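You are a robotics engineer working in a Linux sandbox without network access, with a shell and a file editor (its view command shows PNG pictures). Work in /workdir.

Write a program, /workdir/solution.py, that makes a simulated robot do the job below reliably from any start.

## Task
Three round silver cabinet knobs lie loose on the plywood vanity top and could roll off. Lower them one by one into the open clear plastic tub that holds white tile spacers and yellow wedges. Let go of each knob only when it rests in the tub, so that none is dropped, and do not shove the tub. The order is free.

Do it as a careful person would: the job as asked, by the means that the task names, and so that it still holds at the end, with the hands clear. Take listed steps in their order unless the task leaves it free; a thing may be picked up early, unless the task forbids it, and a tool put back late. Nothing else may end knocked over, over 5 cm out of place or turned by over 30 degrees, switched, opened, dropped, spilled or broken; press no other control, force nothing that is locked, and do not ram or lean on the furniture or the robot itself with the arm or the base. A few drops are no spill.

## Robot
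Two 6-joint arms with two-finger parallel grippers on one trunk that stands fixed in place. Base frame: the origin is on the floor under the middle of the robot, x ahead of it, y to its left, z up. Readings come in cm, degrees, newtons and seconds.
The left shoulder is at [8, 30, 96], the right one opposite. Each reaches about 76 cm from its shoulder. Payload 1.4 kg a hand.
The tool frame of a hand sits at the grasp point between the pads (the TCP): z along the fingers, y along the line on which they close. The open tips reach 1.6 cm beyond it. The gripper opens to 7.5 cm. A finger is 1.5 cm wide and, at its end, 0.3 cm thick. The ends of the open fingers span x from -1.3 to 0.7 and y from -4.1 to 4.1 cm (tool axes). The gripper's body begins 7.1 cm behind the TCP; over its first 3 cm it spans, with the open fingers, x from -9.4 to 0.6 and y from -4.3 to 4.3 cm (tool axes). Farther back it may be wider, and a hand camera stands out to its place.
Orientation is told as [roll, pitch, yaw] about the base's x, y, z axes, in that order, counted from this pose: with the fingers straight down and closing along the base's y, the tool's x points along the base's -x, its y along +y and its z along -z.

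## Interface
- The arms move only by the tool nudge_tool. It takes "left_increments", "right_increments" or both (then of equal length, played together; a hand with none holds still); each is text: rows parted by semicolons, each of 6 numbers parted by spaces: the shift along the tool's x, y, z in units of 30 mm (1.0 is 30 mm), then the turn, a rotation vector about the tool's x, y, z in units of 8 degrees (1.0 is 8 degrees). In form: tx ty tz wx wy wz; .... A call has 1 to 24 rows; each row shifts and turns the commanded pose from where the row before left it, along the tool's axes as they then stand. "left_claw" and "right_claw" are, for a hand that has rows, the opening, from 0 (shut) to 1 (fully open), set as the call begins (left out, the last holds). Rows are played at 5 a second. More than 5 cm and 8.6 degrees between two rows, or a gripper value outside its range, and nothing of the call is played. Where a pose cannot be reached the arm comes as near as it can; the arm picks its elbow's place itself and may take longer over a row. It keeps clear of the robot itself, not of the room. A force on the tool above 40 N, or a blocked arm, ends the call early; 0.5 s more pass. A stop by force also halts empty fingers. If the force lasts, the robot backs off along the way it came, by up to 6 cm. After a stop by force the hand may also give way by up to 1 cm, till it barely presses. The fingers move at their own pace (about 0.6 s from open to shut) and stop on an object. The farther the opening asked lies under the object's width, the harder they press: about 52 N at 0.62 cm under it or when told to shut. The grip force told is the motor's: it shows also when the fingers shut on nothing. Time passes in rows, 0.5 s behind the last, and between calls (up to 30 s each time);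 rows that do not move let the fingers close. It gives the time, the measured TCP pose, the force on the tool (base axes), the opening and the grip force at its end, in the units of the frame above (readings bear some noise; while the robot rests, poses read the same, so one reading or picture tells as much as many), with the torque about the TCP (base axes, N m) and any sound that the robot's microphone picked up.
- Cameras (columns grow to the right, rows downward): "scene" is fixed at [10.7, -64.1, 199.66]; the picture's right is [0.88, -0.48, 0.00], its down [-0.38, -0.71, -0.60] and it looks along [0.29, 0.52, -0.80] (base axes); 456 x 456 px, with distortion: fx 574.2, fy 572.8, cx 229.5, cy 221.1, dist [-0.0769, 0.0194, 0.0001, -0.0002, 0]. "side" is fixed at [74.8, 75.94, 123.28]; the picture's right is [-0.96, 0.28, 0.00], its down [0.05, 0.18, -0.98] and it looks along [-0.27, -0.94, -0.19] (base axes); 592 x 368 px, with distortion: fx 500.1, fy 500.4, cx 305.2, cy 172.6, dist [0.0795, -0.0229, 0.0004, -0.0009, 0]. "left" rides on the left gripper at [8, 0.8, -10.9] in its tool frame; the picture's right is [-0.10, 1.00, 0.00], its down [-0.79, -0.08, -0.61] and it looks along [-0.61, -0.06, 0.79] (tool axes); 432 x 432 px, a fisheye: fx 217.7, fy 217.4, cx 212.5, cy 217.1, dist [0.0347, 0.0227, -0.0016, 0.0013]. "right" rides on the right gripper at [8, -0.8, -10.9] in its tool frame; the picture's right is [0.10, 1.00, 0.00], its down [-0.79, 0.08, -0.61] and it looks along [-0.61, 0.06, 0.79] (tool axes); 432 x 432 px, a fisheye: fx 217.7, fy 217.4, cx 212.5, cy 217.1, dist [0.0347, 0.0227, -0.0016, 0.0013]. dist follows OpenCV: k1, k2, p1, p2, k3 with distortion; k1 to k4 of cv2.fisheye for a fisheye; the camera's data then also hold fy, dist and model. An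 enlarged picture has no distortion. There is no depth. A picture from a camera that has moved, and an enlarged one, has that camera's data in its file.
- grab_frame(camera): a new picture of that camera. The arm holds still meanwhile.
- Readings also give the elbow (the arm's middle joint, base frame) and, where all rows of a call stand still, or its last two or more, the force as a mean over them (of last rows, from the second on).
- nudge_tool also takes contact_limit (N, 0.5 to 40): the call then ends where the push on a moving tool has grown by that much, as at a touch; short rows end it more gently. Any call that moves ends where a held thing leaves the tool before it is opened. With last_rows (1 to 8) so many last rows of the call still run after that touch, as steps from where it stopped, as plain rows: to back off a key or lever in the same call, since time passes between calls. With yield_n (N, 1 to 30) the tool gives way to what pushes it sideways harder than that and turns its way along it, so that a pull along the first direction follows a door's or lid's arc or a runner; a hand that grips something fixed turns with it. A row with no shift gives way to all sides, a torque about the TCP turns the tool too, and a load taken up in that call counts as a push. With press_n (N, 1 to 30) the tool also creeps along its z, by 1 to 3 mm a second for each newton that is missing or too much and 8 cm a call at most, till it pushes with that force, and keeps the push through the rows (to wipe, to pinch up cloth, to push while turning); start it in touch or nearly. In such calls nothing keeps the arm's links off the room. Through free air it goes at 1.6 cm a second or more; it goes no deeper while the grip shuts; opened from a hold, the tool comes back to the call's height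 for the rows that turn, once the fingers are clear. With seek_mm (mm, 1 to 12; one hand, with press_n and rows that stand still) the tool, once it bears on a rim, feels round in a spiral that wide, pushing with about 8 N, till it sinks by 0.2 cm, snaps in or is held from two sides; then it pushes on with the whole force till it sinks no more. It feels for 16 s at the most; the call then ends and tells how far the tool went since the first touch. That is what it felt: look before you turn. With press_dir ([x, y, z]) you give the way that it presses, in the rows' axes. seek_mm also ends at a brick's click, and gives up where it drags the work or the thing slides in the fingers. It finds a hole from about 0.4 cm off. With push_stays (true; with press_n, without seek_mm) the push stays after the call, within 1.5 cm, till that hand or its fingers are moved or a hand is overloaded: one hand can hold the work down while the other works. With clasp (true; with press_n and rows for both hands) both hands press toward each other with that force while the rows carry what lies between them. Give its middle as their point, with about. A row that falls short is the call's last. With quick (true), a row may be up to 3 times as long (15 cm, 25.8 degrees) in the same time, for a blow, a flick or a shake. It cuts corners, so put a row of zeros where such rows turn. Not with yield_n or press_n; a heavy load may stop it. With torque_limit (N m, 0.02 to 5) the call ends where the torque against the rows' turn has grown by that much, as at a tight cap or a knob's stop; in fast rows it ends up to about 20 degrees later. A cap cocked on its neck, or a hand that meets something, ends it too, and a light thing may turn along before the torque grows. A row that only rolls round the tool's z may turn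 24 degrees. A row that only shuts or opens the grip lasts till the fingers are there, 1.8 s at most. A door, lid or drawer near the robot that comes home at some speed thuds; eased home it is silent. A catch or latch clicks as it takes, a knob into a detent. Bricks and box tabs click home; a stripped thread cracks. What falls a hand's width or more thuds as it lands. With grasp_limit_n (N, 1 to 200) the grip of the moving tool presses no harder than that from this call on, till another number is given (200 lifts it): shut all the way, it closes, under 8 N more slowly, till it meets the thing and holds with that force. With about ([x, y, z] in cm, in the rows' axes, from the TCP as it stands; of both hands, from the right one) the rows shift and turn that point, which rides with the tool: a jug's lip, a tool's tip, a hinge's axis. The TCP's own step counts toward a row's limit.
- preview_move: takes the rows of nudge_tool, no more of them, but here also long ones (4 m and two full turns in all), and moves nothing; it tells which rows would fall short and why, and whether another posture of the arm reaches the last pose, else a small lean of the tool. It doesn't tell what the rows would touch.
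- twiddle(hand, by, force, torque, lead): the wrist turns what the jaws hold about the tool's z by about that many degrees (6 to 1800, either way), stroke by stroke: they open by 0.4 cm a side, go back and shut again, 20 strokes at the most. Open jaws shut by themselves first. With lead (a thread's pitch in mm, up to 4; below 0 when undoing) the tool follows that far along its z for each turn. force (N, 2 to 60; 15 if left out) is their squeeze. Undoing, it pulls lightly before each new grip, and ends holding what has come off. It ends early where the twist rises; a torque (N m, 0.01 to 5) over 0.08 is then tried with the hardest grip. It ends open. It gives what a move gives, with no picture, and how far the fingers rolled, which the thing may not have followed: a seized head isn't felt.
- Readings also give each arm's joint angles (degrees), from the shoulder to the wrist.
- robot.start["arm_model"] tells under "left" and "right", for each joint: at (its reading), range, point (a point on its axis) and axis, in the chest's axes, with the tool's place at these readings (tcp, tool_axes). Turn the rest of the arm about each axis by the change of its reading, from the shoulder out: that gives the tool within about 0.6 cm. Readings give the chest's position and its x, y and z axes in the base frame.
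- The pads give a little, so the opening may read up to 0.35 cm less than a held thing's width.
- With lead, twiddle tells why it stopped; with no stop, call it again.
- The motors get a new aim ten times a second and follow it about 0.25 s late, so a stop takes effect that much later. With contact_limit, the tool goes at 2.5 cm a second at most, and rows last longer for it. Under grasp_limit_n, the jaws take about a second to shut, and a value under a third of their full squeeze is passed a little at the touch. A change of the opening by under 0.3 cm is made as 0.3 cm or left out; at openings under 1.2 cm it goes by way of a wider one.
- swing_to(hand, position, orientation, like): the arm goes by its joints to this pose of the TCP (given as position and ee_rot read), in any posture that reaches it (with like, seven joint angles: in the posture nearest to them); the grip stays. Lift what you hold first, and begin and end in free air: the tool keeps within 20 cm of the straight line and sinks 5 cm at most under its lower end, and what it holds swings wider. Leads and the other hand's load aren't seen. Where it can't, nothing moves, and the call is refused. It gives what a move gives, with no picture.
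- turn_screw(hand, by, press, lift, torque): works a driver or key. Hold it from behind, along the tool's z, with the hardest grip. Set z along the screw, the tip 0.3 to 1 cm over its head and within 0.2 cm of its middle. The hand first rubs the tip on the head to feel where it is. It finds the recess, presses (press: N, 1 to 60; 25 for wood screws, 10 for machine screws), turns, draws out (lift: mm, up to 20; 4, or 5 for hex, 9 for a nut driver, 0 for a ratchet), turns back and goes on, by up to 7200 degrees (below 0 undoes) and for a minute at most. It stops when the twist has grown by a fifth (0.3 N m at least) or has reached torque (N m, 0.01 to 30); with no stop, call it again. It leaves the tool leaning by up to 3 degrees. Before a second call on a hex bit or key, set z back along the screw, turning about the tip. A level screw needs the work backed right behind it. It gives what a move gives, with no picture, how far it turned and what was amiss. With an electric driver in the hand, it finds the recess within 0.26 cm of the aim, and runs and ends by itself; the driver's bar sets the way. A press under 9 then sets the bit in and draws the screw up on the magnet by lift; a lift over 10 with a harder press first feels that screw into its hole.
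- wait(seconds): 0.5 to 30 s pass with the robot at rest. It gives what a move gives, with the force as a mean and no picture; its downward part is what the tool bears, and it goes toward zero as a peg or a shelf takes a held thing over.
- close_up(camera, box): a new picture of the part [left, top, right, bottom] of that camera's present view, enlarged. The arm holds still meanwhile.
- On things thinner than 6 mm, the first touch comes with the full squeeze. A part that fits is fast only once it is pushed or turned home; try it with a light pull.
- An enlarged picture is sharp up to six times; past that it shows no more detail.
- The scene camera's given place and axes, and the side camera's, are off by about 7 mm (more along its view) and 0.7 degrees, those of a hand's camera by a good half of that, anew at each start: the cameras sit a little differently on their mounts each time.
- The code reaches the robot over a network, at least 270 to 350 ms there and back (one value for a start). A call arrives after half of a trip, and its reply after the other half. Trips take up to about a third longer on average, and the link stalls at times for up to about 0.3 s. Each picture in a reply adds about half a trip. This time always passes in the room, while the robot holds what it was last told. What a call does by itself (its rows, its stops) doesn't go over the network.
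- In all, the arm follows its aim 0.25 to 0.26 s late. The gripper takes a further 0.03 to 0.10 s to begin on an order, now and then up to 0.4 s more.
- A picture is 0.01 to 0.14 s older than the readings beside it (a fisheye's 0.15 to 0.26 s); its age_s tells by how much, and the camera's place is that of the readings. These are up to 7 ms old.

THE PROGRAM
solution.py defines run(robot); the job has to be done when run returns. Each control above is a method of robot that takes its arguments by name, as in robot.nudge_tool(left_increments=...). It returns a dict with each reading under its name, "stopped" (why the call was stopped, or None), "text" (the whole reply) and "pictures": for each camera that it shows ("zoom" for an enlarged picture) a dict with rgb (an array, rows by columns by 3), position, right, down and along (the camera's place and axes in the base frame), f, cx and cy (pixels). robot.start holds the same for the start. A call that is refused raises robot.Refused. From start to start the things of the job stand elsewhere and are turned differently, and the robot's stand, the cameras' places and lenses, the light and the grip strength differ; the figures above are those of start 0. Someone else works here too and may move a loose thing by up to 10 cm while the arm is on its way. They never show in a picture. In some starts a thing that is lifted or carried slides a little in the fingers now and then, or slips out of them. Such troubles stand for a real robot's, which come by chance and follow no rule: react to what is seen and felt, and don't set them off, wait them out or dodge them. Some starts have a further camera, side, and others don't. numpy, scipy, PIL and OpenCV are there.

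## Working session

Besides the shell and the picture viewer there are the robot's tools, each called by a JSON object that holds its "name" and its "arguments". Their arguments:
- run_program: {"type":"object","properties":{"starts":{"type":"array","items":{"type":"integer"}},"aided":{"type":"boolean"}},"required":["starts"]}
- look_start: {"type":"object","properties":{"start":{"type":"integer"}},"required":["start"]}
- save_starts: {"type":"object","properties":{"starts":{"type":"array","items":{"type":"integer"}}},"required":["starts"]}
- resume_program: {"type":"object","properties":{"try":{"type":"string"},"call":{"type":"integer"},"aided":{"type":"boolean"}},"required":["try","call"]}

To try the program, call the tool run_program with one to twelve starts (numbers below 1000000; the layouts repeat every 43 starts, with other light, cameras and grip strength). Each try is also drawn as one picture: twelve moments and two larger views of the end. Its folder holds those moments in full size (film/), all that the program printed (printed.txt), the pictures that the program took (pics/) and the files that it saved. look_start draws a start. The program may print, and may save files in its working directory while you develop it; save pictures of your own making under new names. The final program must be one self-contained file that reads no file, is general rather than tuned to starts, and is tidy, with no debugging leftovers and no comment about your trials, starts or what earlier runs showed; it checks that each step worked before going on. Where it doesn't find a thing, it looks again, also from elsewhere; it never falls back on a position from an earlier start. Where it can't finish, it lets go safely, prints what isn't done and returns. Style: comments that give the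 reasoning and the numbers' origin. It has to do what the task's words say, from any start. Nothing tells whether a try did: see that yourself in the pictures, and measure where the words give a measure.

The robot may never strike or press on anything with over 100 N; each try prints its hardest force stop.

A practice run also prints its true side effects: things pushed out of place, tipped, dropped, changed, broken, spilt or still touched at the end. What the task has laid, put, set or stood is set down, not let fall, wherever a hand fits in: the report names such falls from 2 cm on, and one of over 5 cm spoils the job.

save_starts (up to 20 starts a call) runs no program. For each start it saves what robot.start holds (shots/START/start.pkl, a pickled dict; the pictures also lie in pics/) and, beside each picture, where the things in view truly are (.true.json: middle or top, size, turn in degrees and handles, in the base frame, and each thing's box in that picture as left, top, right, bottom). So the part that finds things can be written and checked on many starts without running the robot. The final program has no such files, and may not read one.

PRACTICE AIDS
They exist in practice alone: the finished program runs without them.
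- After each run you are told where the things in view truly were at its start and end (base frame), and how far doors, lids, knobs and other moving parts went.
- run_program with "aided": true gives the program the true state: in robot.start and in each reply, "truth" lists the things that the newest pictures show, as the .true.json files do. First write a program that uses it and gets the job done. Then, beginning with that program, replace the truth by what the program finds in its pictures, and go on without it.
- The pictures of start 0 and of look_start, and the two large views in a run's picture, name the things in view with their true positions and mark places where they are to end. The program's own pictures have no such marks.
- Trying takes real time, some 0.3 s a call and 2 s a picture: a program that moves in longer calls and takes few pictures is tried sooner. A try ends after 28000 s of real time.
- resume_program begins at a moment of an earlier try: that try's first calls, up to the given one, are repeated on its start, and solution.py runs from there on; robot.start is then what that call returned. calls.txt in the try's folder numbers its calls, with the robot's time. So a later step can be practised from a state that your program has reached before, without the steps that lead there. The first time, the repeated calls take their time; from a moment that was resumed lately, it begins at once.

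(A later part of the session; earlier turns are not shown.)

```bash
cd /workdir; for r in runs/00[1-6]*; do echo == $r; head -c 1200 $r/printed.txt; done 2>/dev/null | cut -c1-260 | head -90
```

```text
== runs/002_start0
[{'name': 'cabinet knob', 'centre': [54.1, 18.9, 90.8], 'size': [3.2, 3.2, 2.5], 'yaw': 76.0, 'tilt': 0, 'foot_top_z': [89.6, 92.1]}, {'name': 'clear plastic tub', 'centre': [66.5, 4.9, 93.5], 'size': [13.5, 15.0, 7.8], 'yaw': -94.0, 'tilt': 0, 'foot_top_z': [
move left t 1.7 cmd [ 39.66  29.98 108.68] err [-0.02  0.21 -7.9 ] rerr [0.  0.2 0.1] F [-0.4 -1.  -1.1] w 7.5 0.1 None [] [0.0, 25.5, 0.0, 66.9, 87.8, 90.4, -0.4]
clock: 1.7
left_position: [39.64, 30.19, 100.78]
left_ee_rot: [0.4, 0.2, -0.4]
left_force: [-0.4, -1.0, -1.1]
left_moment: [0.02, -0.03, 0.02]
left_gripper_width: 7.5
left_gripper_force: 0.1
left_joint angles: [0.0, 25.5, 0.0, 66.9, 87.8, 90.4, -0.4]
left_elbow: [19.41, 30.0, 119.8]
left hand out of reach, approached as far as the arm can: row 5 (row 5: joint 4 at its end (1 is at the shoulder); short by 2.0 cm and 0.0 degrees)
rig== runs/003_start0
move left t 1.5 cmd [39.66 29.98 98.68] err [-0.04  0.19 -0.63] rerr [0.01 1.   0.1 ] F [-1.5 -1.2 -2.6] w 7.5 0.1 None [] [0.0, 25.3, 0.0, 73.6, 82.1, 90.4, -0.4]
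move left t 3.8 cmd [ 45.  25. 102.] err [ 0.12  0.11 -0.23] rerr [0.16 0.58 0.06] F [1.5 0.2 1.2] w 7.5 0.1 None [] [7.0, 0.8, 0.0, 101.3, 38.5, 89.5, -0.7]
move left t 5.3 cmd [ 45.  25. 102.] err [ 0.11  0.13 -0.23] rerr [0.08 0.59 0.1 ] F [ 2.3 -0.2  1.1] w 7.5 0.0 None [] [6.9, 0.8, 0.0, 101.3, 38.5, 89.4, -0.7]
move left t 6.7 cmd [ 45.  25. 102.] err [ 0.11  0.13 -0.23] rerr [0.08 0.59 0.1 ] F [ 3.4 -1.   1.6] w 7.5 0.1 None [] [6.9, 0.8, 0.0, 101.3, 38.5, 89.4, -0.7]
move left t 7.8 cmd [ 45.   25.  102.2] err [ 0.1   0.1  -0.42] rerr [0.08 0.59 0.1 ] F [ 1.8  0.8 -2.2] w 7.5 0.0 None [] [7.0, 0.8, 0.0, 101.3, 38.6, 89.4, -0.7]
move left t 8.8 cmd [ 45.   25.  102.4] err [ 0.07  0.07 -0.6 ] rerr [0.08 0.59 0.1 ] F [-2.5  0.3 -2.5] w 7.5 0.1 None [] [7.0, 0.7, 0.0, 101.3, 38.6, 89.4, -0.7]
move left t 9.8 cmd [ 45.   25.  102.6] err [ 0.08  0.14 -0.52] rerr [0.08 0.59 0.1 ] F [-0.9 -0.2 -2.5] w 7.5 0.1 None [] [6.9, 0.7, 0.0, 100.6, 39.3, 89.4, -0.7]
move left t 11.0 cmd [ 45.   25.  102.4] err [ 0.07  0.11 -0.32]== runs/004_start0
move left t 1.5 cmd [39.66 29.98 98.68] err [-0.04  0.19 -0.63] rerr [0.01 1.   0.1 ] F [-1.5 -1.2 -2.6] w 7.5 0.1 None [] [0.0, 25.3, 0.0, 73.6, 82.1, 90.4, -0.4]
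move left t 3.8 cmd [ 45.  25. 102.] err [ 0.12  0.11 -0.23] rerr [0.16 0.58 0.06] F [1.5 0.2 1.2] w 7.5 0.1 None [] [7.0, 0.8, 0.0, 101.3, 38.5, 89.5, -0.7]
move left t 5.5 cmd [ 53.92  18.94 100.08] err [-0.26  0.31  0.26] rerr [-0.17 -0.06 -0.13] F [-8.7  2.8 -3.9] w 4.5 0.0 None [] [12.6, 21.2, 0.0, 80.4, 38.3, 89.6, -0.3]
move left t 7.1 cmd [53.92 18.94 94.58] err [-0.03  0.16  0.84] rerr [-0.26 -0.45 -0.23] F [ 1.  -0.2  1.9] w 4.5 0.0 None [] [12.7, 22.1, 0.0, 90.5, 26.8, 89.6, -0.3]
corr left t 8.2 cmd [53.94 18.79 93.74] err [-0.06  0.18  0.74] rerr [-0.26 -0.45 -0.23] F [1.6 0.4 2.8] w 4.5 0.1 None [] [12.9, 22.5, 0.0, 92.1, 24.9, 89.6, -0.2]
   TRUTH [('cabin', [60.8, 18.2, 90.9], 0), ('clear', [66.5, 4.9, 93.5], 0), ('cabin', [46.7, -11.1, 90.8], 0), ('cabin', [52.0, -1.1, 90.8], 0)]
move left t 10.7 cmd [53.98 18.76 91.34] err [-0.03  0.07  0.73] rerr [-0.26 -0.45 -0.23] F [-0.1  1.   1.8] w 4.5 0.0 None [] [13.0, 24.0, 0.0, 95.7, 19.8, 89.7, -0.1]
corr left t 11.8 cmd [53.94 18.87 91.36] err [ 0.01 -0.01  == runs/005_start1
shift [ 0.11 -0.14 -0.45] 0.7278544863197461
[47.3 20.5 89.6] -12.954082112076291 20
move left t 2.0 cmd [30.6  30.23 99.48] err [-0.17 -0.14 -0.3 ] rerr [ 0.   0.9 -0.1] F [-1.9  0.7 -3.8] w 7.5 0.1 None [] [0.0, 4.1, 0.0, 97.8, 78.7, 90.3, -0.1]
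move left t 4.2 cmd [47.41 20.48 98.34] err [-0.26  0.14  0.36] rerr [-0.03  0.31  0.42] F [-7.9  2.8 -4.7] w 4.9 0.0 None [] [12.8, 25.0, 0.0, 72.1, 63.1, 90.0, 0.3]
move left t 5.2 cmd [47.41 20.48 95.34] err [ 0.24 -0.13  0.7 ] rerr [-0.2  -0.47  0.22] F [ 4.1 -0.8  3.3] w 4.9 0.0 None [] [13.0, 25.2, 0.0, 78.0, 56.3, 90.0, 0.3]
move left t 6.7 cmd [47.41 20.48 94.84] err [ 0.11 -0.12  0.48] rerr [-0.11 -0.08  0.22] F [-1.6  0.7  0.7] w 4.9 0.0 None [] [13.0, 25.3, 0.0, 79.6, 55.1, 90.0, 0.3]
   LOOK sc 0.63 q 0.72 foot [47.26 20.19 89.5 ] axis [-0.21  1.17] tip fwd 0.15 lat 0.14 h 4.08 [('cabin', [56.1, 27.4, 90.8], 0), ('clear', [61.5, 0.7, 93.5], 0), ('cabin', [50.3, -3.7, 90.8], 0), ('cabin', [47.3, 20.5, 90.8], 0)]
move left t 9.0 cmd [47.23 20.37 92.46] err [0.04 0.07 0.29] rerr [-0.09  0.02  0.22] F [ 3.9 -0.3  2.1] w 4.9 0.1 None [] [13.0, 25.3, 0.0, 85.5, 49.3, 90.0, 0.3]
corr left t 10.0 cmd [47.29 20.22 92.61] err [-0.03  0.== runs/005_start18
shift [-0.59 -0.13  0.12] 0.7284992150472848
[48.8 29.8 89.6] -0.2677353387022084 20
move left t 2.0 cmd [30.65 30.   99.43] err [-0.05 -0.09 -0.42] rerr [ 0.01  1.   -0.1 ] F [ 3.3  0.5 -0.7] w 7.49 0.1 None [] [0.5, 4.4, 0.0, 97.8, 78.4, 90.3, -0.3]
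move left t 4.3 cmd [48.91 29.8  98.34] err [-0.27  0.01  0.16] rerr [ 0.19 -0.   -0.26] F [-8.3  0.7 -3.7] w 4.9 0.1 None [] [0.3, 25.8, 0.0, 71.6, 62.6, 90.1, -0.3]
move left t 5.3 cmd [48.91 29.8  95.34] err [0.05 0.1  0.46] rerr [ 0.19 -0.4  -0.16] F [ 5.2 -0.6  2.1] w 4.9 0.0 None [] [0.2, 25.8, 0.0, 77.8, 56.0, 90.0, -0.3]
move left t 7.0 cmd [48.91 29.8  94.84] err [0.08 0.06 0.44] rerr [ 0.18 -0.4  -0.26] F [ 0.  -0.1  1.1] w 4.9 0.0 None [] [0.2, 25.9, 0.0, 78.9, 54.9, 90.1, -0.3]
   LOOK sc 0.62 q 0.59 foot [48.75 29.86 89.99] axis [-1.64 -0.68] tip fwd 0.24 lat 0.05 h 3.54 [('cabin', [48.8, 29.8, 90.8], 0), ('clear', [58.9, 2.8, 93.5], 0), ('cabin', [42.8, -5.6, 90.8], 0), ('cabin', [44.2, 9.8, 90.8], 0)]
move left t 9.2 cmd [48.67 29.75 93.  ] err [0.07 0.1  0.26] rerr [ 0.19 -0.1  -0.26] F [ 3.2 -0.1  2.3] w 4.9 0.0 None [] [0.3, 25.9, 0.0, 83.4, 50.6, 90.0, -0.3]
corr left t 10.3 cmd [48.68 29.73 93.15] err [0.04 0.07 0.== runs/006_start1
#1 left [('cab', [56.1, 27.4, 90.8], 0), ('cle', [61.5, 0.7, 93.5], -90.0), ('cab', [50.3, -3.7, 90.8], 0), ('cab', [47.3, 20.5, 90.8], 0)]
    mount left True [-0.12  0.16  0.45]
#4 right [('cab', [56.1, 27.4, 90.8], 0), ('cle', [61.5, 0.7, 93.5], -90.0), ('cab', [50.3, -3.7, 90.8], 0), ('cab', [47.3, 20.5, 90.8], 0)]
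    mount right True [ 0.25  0.06 -0.41]
#7 scene [('cab', [56.1, 27.4, 90.8], 0), ('cle', [61.5, 0.7, 93.5], -90.0), ('cab', [50.3, -3.7, 90.8], 0), ('cab', [47.3, 20.5, 90.8], 0)]
#8 scene [('cab', [56.1, 27.4, 90.8], 0), ('cle', [61.5, 0.7, 93.5], -90.0), ('cab', [50.3, -3.7, 90.8], 0), ('cab', [47.3, 20.5, 90.8], 0)]
    tub <[60.66  1.46 89.6 ] yaw-90 ax[ 0. -0.]> 0.73 0.59
#9 scene [('cab', [56.1, 27.4, 90.8], 0), ('cle', [61.5, 0.7, 93.5], -90.0), ('cab', [50.3, -3.7, 90.8], 0), ('cab', [47.3, 20.5, 90.8], 0)]
    box <[ 47.75 -19.25  89.6 ] yaw95 ax[0. 0.]> 0.62 <[ 47.75 -19.25  89.6 ] yaw95 ax[0. 0.]> 0.70
#10 scene [('cab', [56.1, 27.4, 90.8], 0), ('cle', [61.5, 0.7, 93.5], -90.0), ('cab', [50.3, -3.7, 90.8], 0), ('cab', [47.3, 20.5, 90.8], 0)]
    candidate <[49.48 -2.93 89.6 ] yaw-0 ax[ 0. -0.]> 0.91 0.63
#11 scene [('cab', [56.1, 27.4, 90.8], 0), ('cle',== runs/006_start2
#1 left [('cab', [58.4, 26.0, 90.8], 0), ('cle', [61.2, 5.4, 93.5], 14.0), ('cab', [47.2, -10.0, 90.8], 0), ('cab', [49.2, 7.1, 90.8], 0)]
    mount left True [ 0.77  0.06 -0.2 ]
#4 right [('cab', [58.4, 26.0, 90.8], 0), ('cle', [61.2, 5.4, 93.5], 14.0), ('cab', [47.2, -10.0, 90.8], 0), ('cab', [49.2, 7.1, 90.8], 0)]
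    mount right True [ 0.72  0.08 -0.31]
#7 scene [('cab', [58.4, 26.0, 90.8], 0), ('cle', [61.2, 5.4, 93.5], 14.0), ('cab', [47.2, -10.0, 90.8], 0), ('cab', [49.2, 7.1, 90.8], 0)]
#8 scene [('cab', [58.4, 26.0, 90.8], 0), ('cle', [61.2, 5.4, 93.5], 14.0), ('cab', [47.2, -10.0, 90.8], 0), ('cab', [49.2, 7.1, 90.8], 0)]
    tub <[60.    5.99 89.6 ] yaw15 ax[0. 0.]> 0.55 0.39
#9 scene [('cab', [58.4, 26.0, 90.8], 0), ('cle', [61.2, 5.4, 93.5], 14.0), ('cab', [47.2, -10.0, 90.8], 0), ('cab', [49.2, 7.1, 90.8], 0)]
    box <[ 48.   -18.75  89.6 ] yaw95 ax[0. 0.]> 0.81 <[ 48.  -19.   89.6] yaw95 ax[0. 0.]> 0.88
#10 scene [('cab', [58.4, 26.0, 90.8], 0), ('cle', [61.2, 5.4, 93.5], 14.0), ('cab', [47.2, -10.0, 90.8], 0), ('cab', [49.2, 7.1, 90.8], 0)]
    candidate <[48.36  7.54 89.6 ] yaw0 ax[0. 0.]> 0.86 0.62
#11 scene [('cab', [58.4, 26.0, 90.8], 0), ('cle', [61.2, 5.4, 93== runs/006_start3
#1 left [('cab', [55.8, 34.2, 90.8], 0), ('cle', [59.2, 7.9, 93.5], 57.0), ('cab', [42.8, 0.5, 90.8], 0), ('cab', [43.0, 9.7, 90.8], 0)]
    mount left True [ 1.22  0.26 -1.47]
#4 right [('cab', [55.8, 34.2, 90.8], 0), ('cle', [59.2, 7.9, 93.5], 57.0), ('cab', [42.8, 0.5, 90.8], 0), ('cab', [43.0, 9.7, 90.8], 0)]
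    mount right True [ 0.88  0.16 -0.55]
#7 scene [('cab', [55.8, 34.2, 90.8], 0), ('cle', [59.2, 7.9, 93.5], 57.0), ('cab', [42.8, 0.5, 90.8], 0), ('cab', [43.0, 9.7, 90.8], 0)]
#8 scene [('cab', [55.8, 34.2, 90.8], 0), ('cle', [59.2, 7.9, 93.5], 57.0), ('cab', [42.8, 0.5, 90.8], 0), ('cab', [43.0, 9.7, 90.8], 0)]
    tub <[59.48  8.05 89.6 ] yaw58 ax[0. 0.]> 0.66 0.67
#9 scene [('cab', [55.8, 34.2, 90.8], 0), ('cle', [59.2, 7.9, 93.5], 57.0), ('cab', [42.8, 0.5, 90.8], 0), ('cab', [43.0, 9.7, 90.8], 0)]
    box <[ 49.25 -15.    89.6 ] yaw95 ax[0. 0.]> 0.82 <[ 49.25 -15.25  89.6 ] yaw95 ax[0. 0.]> 0.89
#10 scene [('cab', [55.8, 34.2, 90.8], 0), ('cle', [59.2, 7.9, 93.5], 57.0), ('cab', [42.8, 0.5, 90.8], 0), ('cab', [43.0, 9.7, 90.8], 0)]
    candidate <[55.86 34.29 89.6 ] yaw-0 ax[ 0. -0.]> 0.85 0.62
#11 scene [('cab', [55.8, 34.2, 90.8], 0), ('cle', [59.2, 7.9, 93.5], 5
```

```bash
cd /workdir; grep -E "shut|close|grip| w [0-3]\.|TRUTH" runs/004_start0/printed.txt | cut -c1-250 | head -40; grep -E " w [0-3]\." runs/003_start0/printed.txt | cut -c1-220 | head -20; grep -hE " w [0-3]\." runs/005*/printed.txt | cut -c1-220 | head -20
```

```text
   TRUTH [('cabin', [60.8, 18.2, 90.9], 0), ('clear', [66.5, 4.9, 93.5], 0), ('cabin', [46.7, -11.1, 90.8], 0), ('cabin', [52.0, -1.1, 90.8], 0)]
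   TRUTH [('cabin', [60.8, 18.2, 90.9], 0), ('clear', [66.5, 4.9, 93.5], 0), ('cabin', [46.7, -11.1, 90.8], 0), ('cabin', [52.0, -1.1, 90.8], 0)]
   TRUTH [('cabin', [60.8, 18.2, 90.9], 0), ('clear', [66.5, 4.9, 93.5], 0), ('cabin', [46.7, -11.1, 90.8], 0), ('cabin', [52.0, -1.1, 90.8], 0)]
move left t 16.6 cmd [53.94 18.87 91.36] err [0.02 0.01 0.55] rerr [-0.16 -0.37 -0.06] F [-0.4  0.3  0.5] w 0.0 27.0 None [] [13.0, 24.1, 0.0, 95.9, 19.6, 89.9, 0.0]
   TRUTH [('cabin', [60.8, 18.2, 90.9], 0), ('clear', [66.5, 4.9, 93.5], 0), ('cabin', [46.7, -11.1, 90.8], 0), ('cabin', [52.0, -1.1, 90.8], 0)]
   TRUTH [('cabin', [60.8, 18.2, 90.9], 0), ('clear', [66.5, 4.9, 93.5], 0), ('cabin', [46.7, -11.1, 90.8], 0), ('cabin', [52.0, -1.1, 90.8], 0)]
move left t 19.7 cmd [ 53.94  18.87 102.36] err [ 0.06 -0.09 -0.54] rerr [ 0.02  0.41 -0.16] F [-6.1  2.4 -3.7] w 0.0 27.2 None [] [13.1, 23.1, 0.0, 74.2, 43.1, 89.9, 0.0]
   TRUTH [('cabin', [60.8, 18.2, 90.9], 0), ('clear', [66.5, 4.9, 93.5], 0), ('cabin', [46.7, -11.1, 90.8], 0), ('cabin', [52.0, -1.1, 90.8], 0)]
move left t 22.8 cmd [ 66.3   7.8 102. ] err [-0.26  0.23  0.41] rerr [-0.2   0.08  0.36] F [-14.2   6.3  -4.8] w 0.0 26.8 None [] [20.0, 47.8, 0.0, 43.4, 31.8, 89.4, -0.2]
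   TRUTH [('cabin', [60.8, 18.2, 90.9], 0), ('clear', [66.5, 4.9, 93.5], 0), ('cabin', [46.7, -11.1, 90.8], 0), ('cabin', [52.0, -1.1, 90.8], 0)]
   TRUTH [('cabin', [60.8, 18.2, 90.9], 0), ('clear', [66.5, 4.9, 93.5], 0), ('cabin', [46.7, -11.1, 90.8], 0), ('cabin', [52.0, -1.1, 90.8], 0)]
move left t 26.2 cmd [66.3  7.8 97.5] err [ 0.05  0.07 -0.32] rerr [-0.06  0.45  0.27] F [ 8.8 -3.8  1. ] w 0.0 27.2 None [] [20.0, 47.3, 0.0, 56.0, 20.0, 89.3, -0.2]
move left t 27.3 cmd [66.3  7.8 97.1] err [ 0.15  0.08 -0.11] rerr [-0.13  0.26  0.36] F [ 4.4 -2.1  1.3] w 0.0 27.0 None [] [19.9, 47.4, 0.0, 56.5, 19.3, 89.3, -0.2]
move left t 28.4 cmd [66.3  7.8 96.7] err [ 0.12  0.1  -0.04] rerr [-0.13  0.26  0.36] F [ 1.7 -0.3  1.1] w 0.0 27.0 None [] [19.9, 47.4, 0.0, 57.2, 18.6, 89.3, -0.2]
move left t 29.5 cmd [66.3  7.8 96.3] err [0.17 0.08 0.01] rerr [-0.2   0.08  0.26] F [-3.3  0.9 -1.4] w 0.0 27.2 None [] [19.9, 47.4, 0.0, 58.2, 17.5, 89.3, -0.2]
move left t 30.6 cmd [66.3  7.8 95.9] err [ 0.04  0.12 -0.25] rerr [-0.06  0.45  0.27] F [1.2 0.6 0.6] w 0.0 27.2 None [] [19.9, 47.3, 0.0, 59.5, 16.5, 89.2, -0.3]
move left t 31.7 cmd [66.3  7.8 95.5] err [0.09 0.09 0.11] rerr [-0.2   0.08  0.26] F [ 3.5 -0.7  1.6] w 0.0 27.5 None [] [19.9, 47.3, 0.0, 59.9, 15.8, 89.2, -0.3]
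move left t 32.7 cmd [66.3  7.8 95.1] err [-0.05  0.09 -0.27] rerr [-0.06  0.45  0.27] F [-3.6  1.5 -0.2] w 0.0 26.9 None [] [20.0, 47.3, 0.0, 61.4, 14.7, 89.2, -0.3]
move left t 33.7 cmd [66.3  7.8 94.7] err [-0.04  0.08 -0.1 ] rerr [-0.17  0.17  0.26] F [ 7.5 -2.4  1.9] w 0.0 27.2 None [] [20.0, 47.2, 0.0, 62.2, 13.7, 89.2, -0.3]
move left t 34.8 cmd [66.3  7.8 94.3] err [ 0.01  0.17 -0.02] rerr [-0.2   0.08  0.26] F [ 3.9 -1.2  2.7] w 0.0 27.2 None [] [19.9, 47.3, 0.0, 63.0, 12.7, 89.2, -0.3]
move left t 35.9 cmd [66.3  7.8 93.9] err [0.07 0.01 0.34] rerr [-0.34 -0.3   0.16] F [ 2.3 -1.6  1.9] w 0.0 26.8 None [] [20.0, 47.2, 0.0, 63.4, 11.9, 89.2, -0.3]
   TRUTH [('cabin', [60.8, 18.2, 90.9], 0), ('clear', [66.5, 4.9, 93.5], 0), ('cabin', [46.7, -11.1, 90.8], 0), ('cabin', [52.0, -1.1, 90.8], 0)]
move left t 37.9 cmd [66.3  7.8 94.4] err [ 0.07  0.02 -0.14] rerr [-0.34 -0.3   0.16] F [-1.1  0.6 -0.3] w 0.0 27.0 None [] [20.0, 47.2, 0.0, 63.4, 12.0, 89.2, -0.3]
move left t 39.6 cmd [66.3  7.8 94.4] err [-0.05  0.02 -0.18] rerr [-0.29  0.    0.08] F [-2.9  1.1 -1.3] w 3.0 0.1 None [] [20.0, 47.2, 0.0, 63.2, 12.4, 89.1, -0.3]
   TRUTH [('cabin', [60.8, 18.2, 90.9], 0), ('clear', [66.2, 6.1, 93.5], 0), ('cabin', [46.7, -11.1, 90.8], 0), ('cabin', [52.0, -1.1, 90.8], 0)]
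move left t 42.0 cmd [ 64.3   8.5 102.4] err [ 0.11  0.07 -1.43] rerr [0.13 1.13 0.18] F [ 1.7 -0.7 -1.8] w 3.0 0.1 None [] [19.9, 42.1, 0.0, 56.1, 25.9, 89.0, -0.3]
move left t 44.5 cmd [ 52.   0. 102.] err [ 0.01  0.24 -0.6 ] rerr [ 0.22  0.33 -0.1 ] F [-5.1  3.7 -4.4] w 3.0 0.1 None [] [32.7, 38.3, 0.0, 51.7, 50.4, 89.1, -1.1]
   TRUTH [('cabin', [60.8, 18.2, 90.9], 0), ('clear', [66.2, 6.1, 93.5], 0), ('cabin', [46.7, -11.1, 90.8], 0), ('cabin', [52.0, -1.1, 90.8], 0)]
   TRUTH [('cabin', [60.8, 18.2, 90.9], 0), ('clear', [66.2, 6.1, 93.5], 0), ('cabin', [46.7, -11.1, 90.8], 0), ('cabin', [52.0, -1.1, 90.8], 0)]
   TRUTH [('cabin', [60.8, 18.2, 90.9], 0), ('clear', [66.2, 6.1, 93.5], 0), ('cabin', [46.7, -11.1, 90.8], 0), ('cabin', [52.0, -1.1, 90.8], 0)]
move left t 55.8 cmd [51.72 -0.98 91.25] err [ 0.52 -0.22  1.01] rerr [-1.13 -1.53 -0.07] F [ 4.5 -2.8  2.8] w 2.19 34.4 None [] [34.0, 37.5, 0.0, 75.1, 25.5, 89.9, 0.0]
   TRUTH [('cabin', [60.8, 18.2, 90.9], 0), ('clear', [66.2, 6.1, 93.5], 0), ('cabin', [46.7, -11.1, 90.8], 0), ('cabin', [52.3, -1.6, 90.8], 0)]
   TRUTH [('cabin', [60.8, 18.2, 90.9], 0), ('clear', [66.2, 6.1, 93.5], 0), ('cabin', [46.7, -11.1, 90.8], 0), ('cabin', [52.3, -1.6, 90.9], 0)]
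move left t 58.7 cmd [ 51.72  -0.98 102.25] err [-0.24  0.22 -6.75] rerr [ 0.55  0.95 -0.16] F [ 0.  -1.1 -0.5] w 0.0 34.1 stopped in row 4 (left hand): the held thing left the tool; the commanded pose is now the measured one [] [34.0, 37.4, 0.0, 66.
   TRUTH [('cabin', [60.8, 18.2, 90.9], 0), ('clear', [66.2, 6.1, 93.5], 0), ('cabin', [46.7, -11.1, 90.8], 0), ('cabin', [52.2, -1.6, 90.9], 0)]
move left t 61.7 cmd [ 65.5   2.  102. ] err [-0.51 -0.12 -6.49] rerr [ 0.28  0.98 -0.75] F [ 5.5 -2.6  1.7] w 0.0 33.7 None [] [25.4, 51.5, 0.0, 52.0, 20.5, 89.7, 0.0]
   TRUTH [('cabin', [60.8, 18.2, 90.9], 0), ('clear', [72.1, 8.9, 93.5], 0), ('cabin', [46.7, -11.1, 90.8], 0), ('cabin', [52.2, -1.6, 90.9], 0)]
move left t 64.5 cmd [65.5  2.  98.5] err [-0.38 -0.22 -5.79] rerr [-0.15  0.07 -0.75] F [ 3.7 -1.2  2.8] w 0.0 34.3 None [] [25.4, 51.6, 0.0, 58.7, 12.6, 89.6, 0.0]
move left t 65.7 cmd [65.5  2.  93.5] err [-0.52 -0.25 -1.15] rerr [-0.03  0.46 -0.83] F [ 0.5  0.7 -0.1] w 0.0 34.6 stopped in row 2 (left hand): the force on the tool changed by as much as was asked; the commanded pose now lies on the row's line, a
   TRUTH [('cabin', [60.8, 18.2, 90.9], 0), ('clear', [72.4, 9.2, 93.5], 0), ('cabin', [46.7, -11.1, 90.8], 0), ('cabin', [52.2, -1.6, 90.9], 0)]
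move left t 35.7 cmd [53.58 19.11 92.06] err [ 0.29 -0.19  0.61] rerr [ 0.04 -0.83 -0.01] F [-0.1 -0.8  2.1] w 0.0 35.2 None [] [13.1, 23.2, 0.0, 95.6, 20.4, 90.3, 0.0]
move left t 39.5 cmd [ 53.58  19.11 103.06] err [ 0.07 -0.09 -0.48] rerr [ 0.04  0.19 -0.  ] F [-6.6  1.2 -5.4] w 0.0 35.7 None [] [13.0, 22.0, 0.0, 74.0, 44.1, 90.0, 0.0]
move left t 42.9 cmd [ 65.5   5.3 102. ] err [0.24 0.09 0.33] rerr [-0.26 -0.33  0.24] F [ 7.2 -2.1  0.9] w 0.0 35.7 None [] [22.5, 58.4, 0.0, 22.0, 45.2, 90.5, 0.5]
move left t 45.1 cmd [65.5  5.3 93.5] err [0.22 0.18 8.37] rerr [0.   0.32 0.24] F [ 4.5 -0.7  0.9] w 0.0 34.7 stopped in row 2 (left hand): the force on the tool changed by as much as was asked; the commanded pose now l
move left t 47.8 cmd [ 65.72   5.48 101.87] err [-0.15 -0.02 -0.68] rerr [0.21 0.67 0.12] F [ 0.2 -0.5 -2.1] w 3.0 0.0 None [] [22.4, 56.9, 0.0, 26.8, 43.1, 90.4, 0.4]
move left t 49.4 cmd [ 64.72   5.48 109.87] err [ 0.63  0.06 -6.78] rerr [-0.22 -0.23  0.04] F [ 2.8 -0.8  0.9] w 3.0 0.0 None [] [22.5, 58.0, 0.0, 20.7, 47.0, 90.4, 0.4]
move left t 16.0 cmd [47.48 19.96 92.9 ] err [-0.09  0.3   0.13] rerr [-0.11 -0.08  0.12] F [-1.4  0.6  0.9] w 1.9 12.9 None [] [13.2, 25.4, 0.0, 84.6, 49.9, 90.0, 0.4]
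move left t 18.1 cmd [47.48 19.96 94.9 ] err [-0.1   0.15 -0.25] rerr [-0.16  0.14  0.09] F [-3.2  0.7 -1.9] w 1.9 13.0 None [] [13.4, 25.3, 0.0, 81.0, 53.8, 90.0, 0.5]
move left t 20.7 cmd [47.48 19.96 94.9 ] err [-0.09  0.14 -0.25] rerr [-0.07  0.12  0.02] F [-2.8  1.5 -2.2] w 1.88 13.3 None [] [13.4, 25.3, 0.0, 81.0, 53.8, 90.0, 0.5]
move left t 22.9 cmd [47.48 19.96 92.9 ] err [-0.03  0.11  0.31] rerr [-0.25 -0.25  0.09] F [ 3.  -0.6  1.5] w 1.88 13.2 None [] [13.4, 25.4, 0.0, 84.2, 50.1, 90.0, 0.5]
move left t 33.5 cmd [47.62 19.92 92.36] err [-0.17  0.12 -0.12] rerr [-0.09  0.02  0.02] F [-0.4  1.6  0.3] w 2.46 12.2 None [] [13.5, 26.0, 0.0, 85.6, 48.5, 90.1, 0.6]
move left t 35.8 cmd [47.62 19.92 94.36] err [-0.15  0.06 -0.33] rerr [-0.02  0.31  0.02] F [-2.3  0.7 -2.8] w 2.46 12.6 None [] [13.5, 25.9, 0.0, 81.5, 52.9, 90.1, 0.6]
move left t 38.4 cmd [47.62 19.92 94.36] err [-0.14  0.05 -0.32] rerr [-0.02  0.31  0.02] F [-2.   1.3 -2.5] w 2.46 12.3 None [] [13.5, 25.9, 0.0, 81.4, 52.9, 90.1, 0.6]
move left t 40.5 cmd [47.62 19.92 92.36] err [-0.    0.07  0.5 ] rerr [-0.14 -0.17  0.02] F [ 1.9 -0.4  1. ] w 2.46 12.5 None [] [13.5, 26.0, 0.0, 84.1, 49.6, 90.1, 0.6]
move left t 48.2 cmd [47.63 20.   90.78] err [ 0.14 -0.13  0.55] rerr [-0.61 -0.58 -0.02] F [-2.2  0.3  1.2] w 2.86 14.2 None [] [13.5, 26.3, 0.0, 87.2, 45.7, 89.8, 0.6]
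move left t 50.4 cmd [47.63 20.   92.78] err [-0.36 -0.08 -0.54] rerr [-0.19  0.86 -0.08] F [-2.7  0.5 -1.8] w 2.86 13.8 None [] [13.6, 26.4, 0.0, 84.8, 49.6, 89.8, 0.7]
move left t 53.0 cmd [47.63 20.   92.78] err [-0.35 -0.08 -0.53] rerr [-0.19  0.86 -0.08] F [-2.1  0.4 -2.3] w 2.86 13.7 None [] [13.6, 26.4, 0.0, 84.8, 49.6, 89.8, 0.7]
move left t 55.2 cmd [47.63 20.   90.78] err [ 0.03 -0.12  0.55] rerr [-0.46 -0.31  0.02] F [-0.1  0.1  2.3] w 2.86 13.9 None [] [13.5, 26.5, 0.0, 87.0, 46.2, 89.8, 0.6]
move left t 18.3 cmd [48.93 29.57 92.72] err [0.09 0.09 0.36] rerr [-0.   -0.4  -0.13] F [ 1.  -0.5  0.9] w 2.09 10.4 None [] [0.5, 26.3, 0.0, 83.3, 50.1, 90.1, 0.1]
move left t 20.6 cmd [48.93 29.57 94.72] err [-0.21  0.09 -0.3 ] rerr [ 0.    0.5  -0.13] F [-4.4 -0.1 -1.8] w 2.09 10.2 None [] [0.5, 26.2, 0.0, 80.2, 54.1, 90.1, 0.1]
move left t 23.3 cmd [48.93 29.57 94.72] err [-0.2   0.08 -0.28] rerr [ 0.    0.5  -0.13] F [-3.3  1.  -1.6] w 2.09 10.9 None [] [0.5, 26.2, 0.0, 80.1, 54.1, 90.1, 0.1]
move left t 25.4 cmd [48.93 29.57 92.72] err [-0.   0.1  0.4] rerr [-0.   -0.1  -0.13] F [1.  0.3 1.8] w 2.09 10.1 None [] [0.5, 26.3, 0.0, 83.2, 50.4, 90.1, 0.1]
move left t 32.1 cmd [48.85 29.57 92.22] err [-0.03  0.09  0.17] rerr [-0.   -0.1  -0.13] F [-2.4 -0.3 -0.6] w 2.56 10.2 None [] [0.5, 26.3, 0.0, 84.7, 48.9, 90.1, 0.1]
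move left t 34.4 cmd [48.85 29.57 94.22] err [-0.14  0.12 -0.39] rerr [ 0.    0.5  -0.13] F [-4.5  0.  -3.7] w 2.56 9.8 None [] [0.5, 26.2, 0.0, 81.5, 52.8, 90.1, 0.1]
move left t 37.0 cmd [48.85 29.57 94.22] err [-0.13  0.09 -0.38] rerr [ 0.    0.5  -0.13] F [-3.4  0.7 -1.1] w 2.56 9.8 None [] [0.5, 26.2, 0.0, 81.5, 52.8, 90.1, 0.1]
move left t 39.3 cmd [48.85 29.57 92.22] err [0.03 0.05 0.27] rerr [-0.   -0.2  -0.13] F [6.2 0.5 2.1] w 2.56 9.8 None [] [0.5, 26.3, 0.0, 84.6, 48.9, 90.1, 0.1]
```

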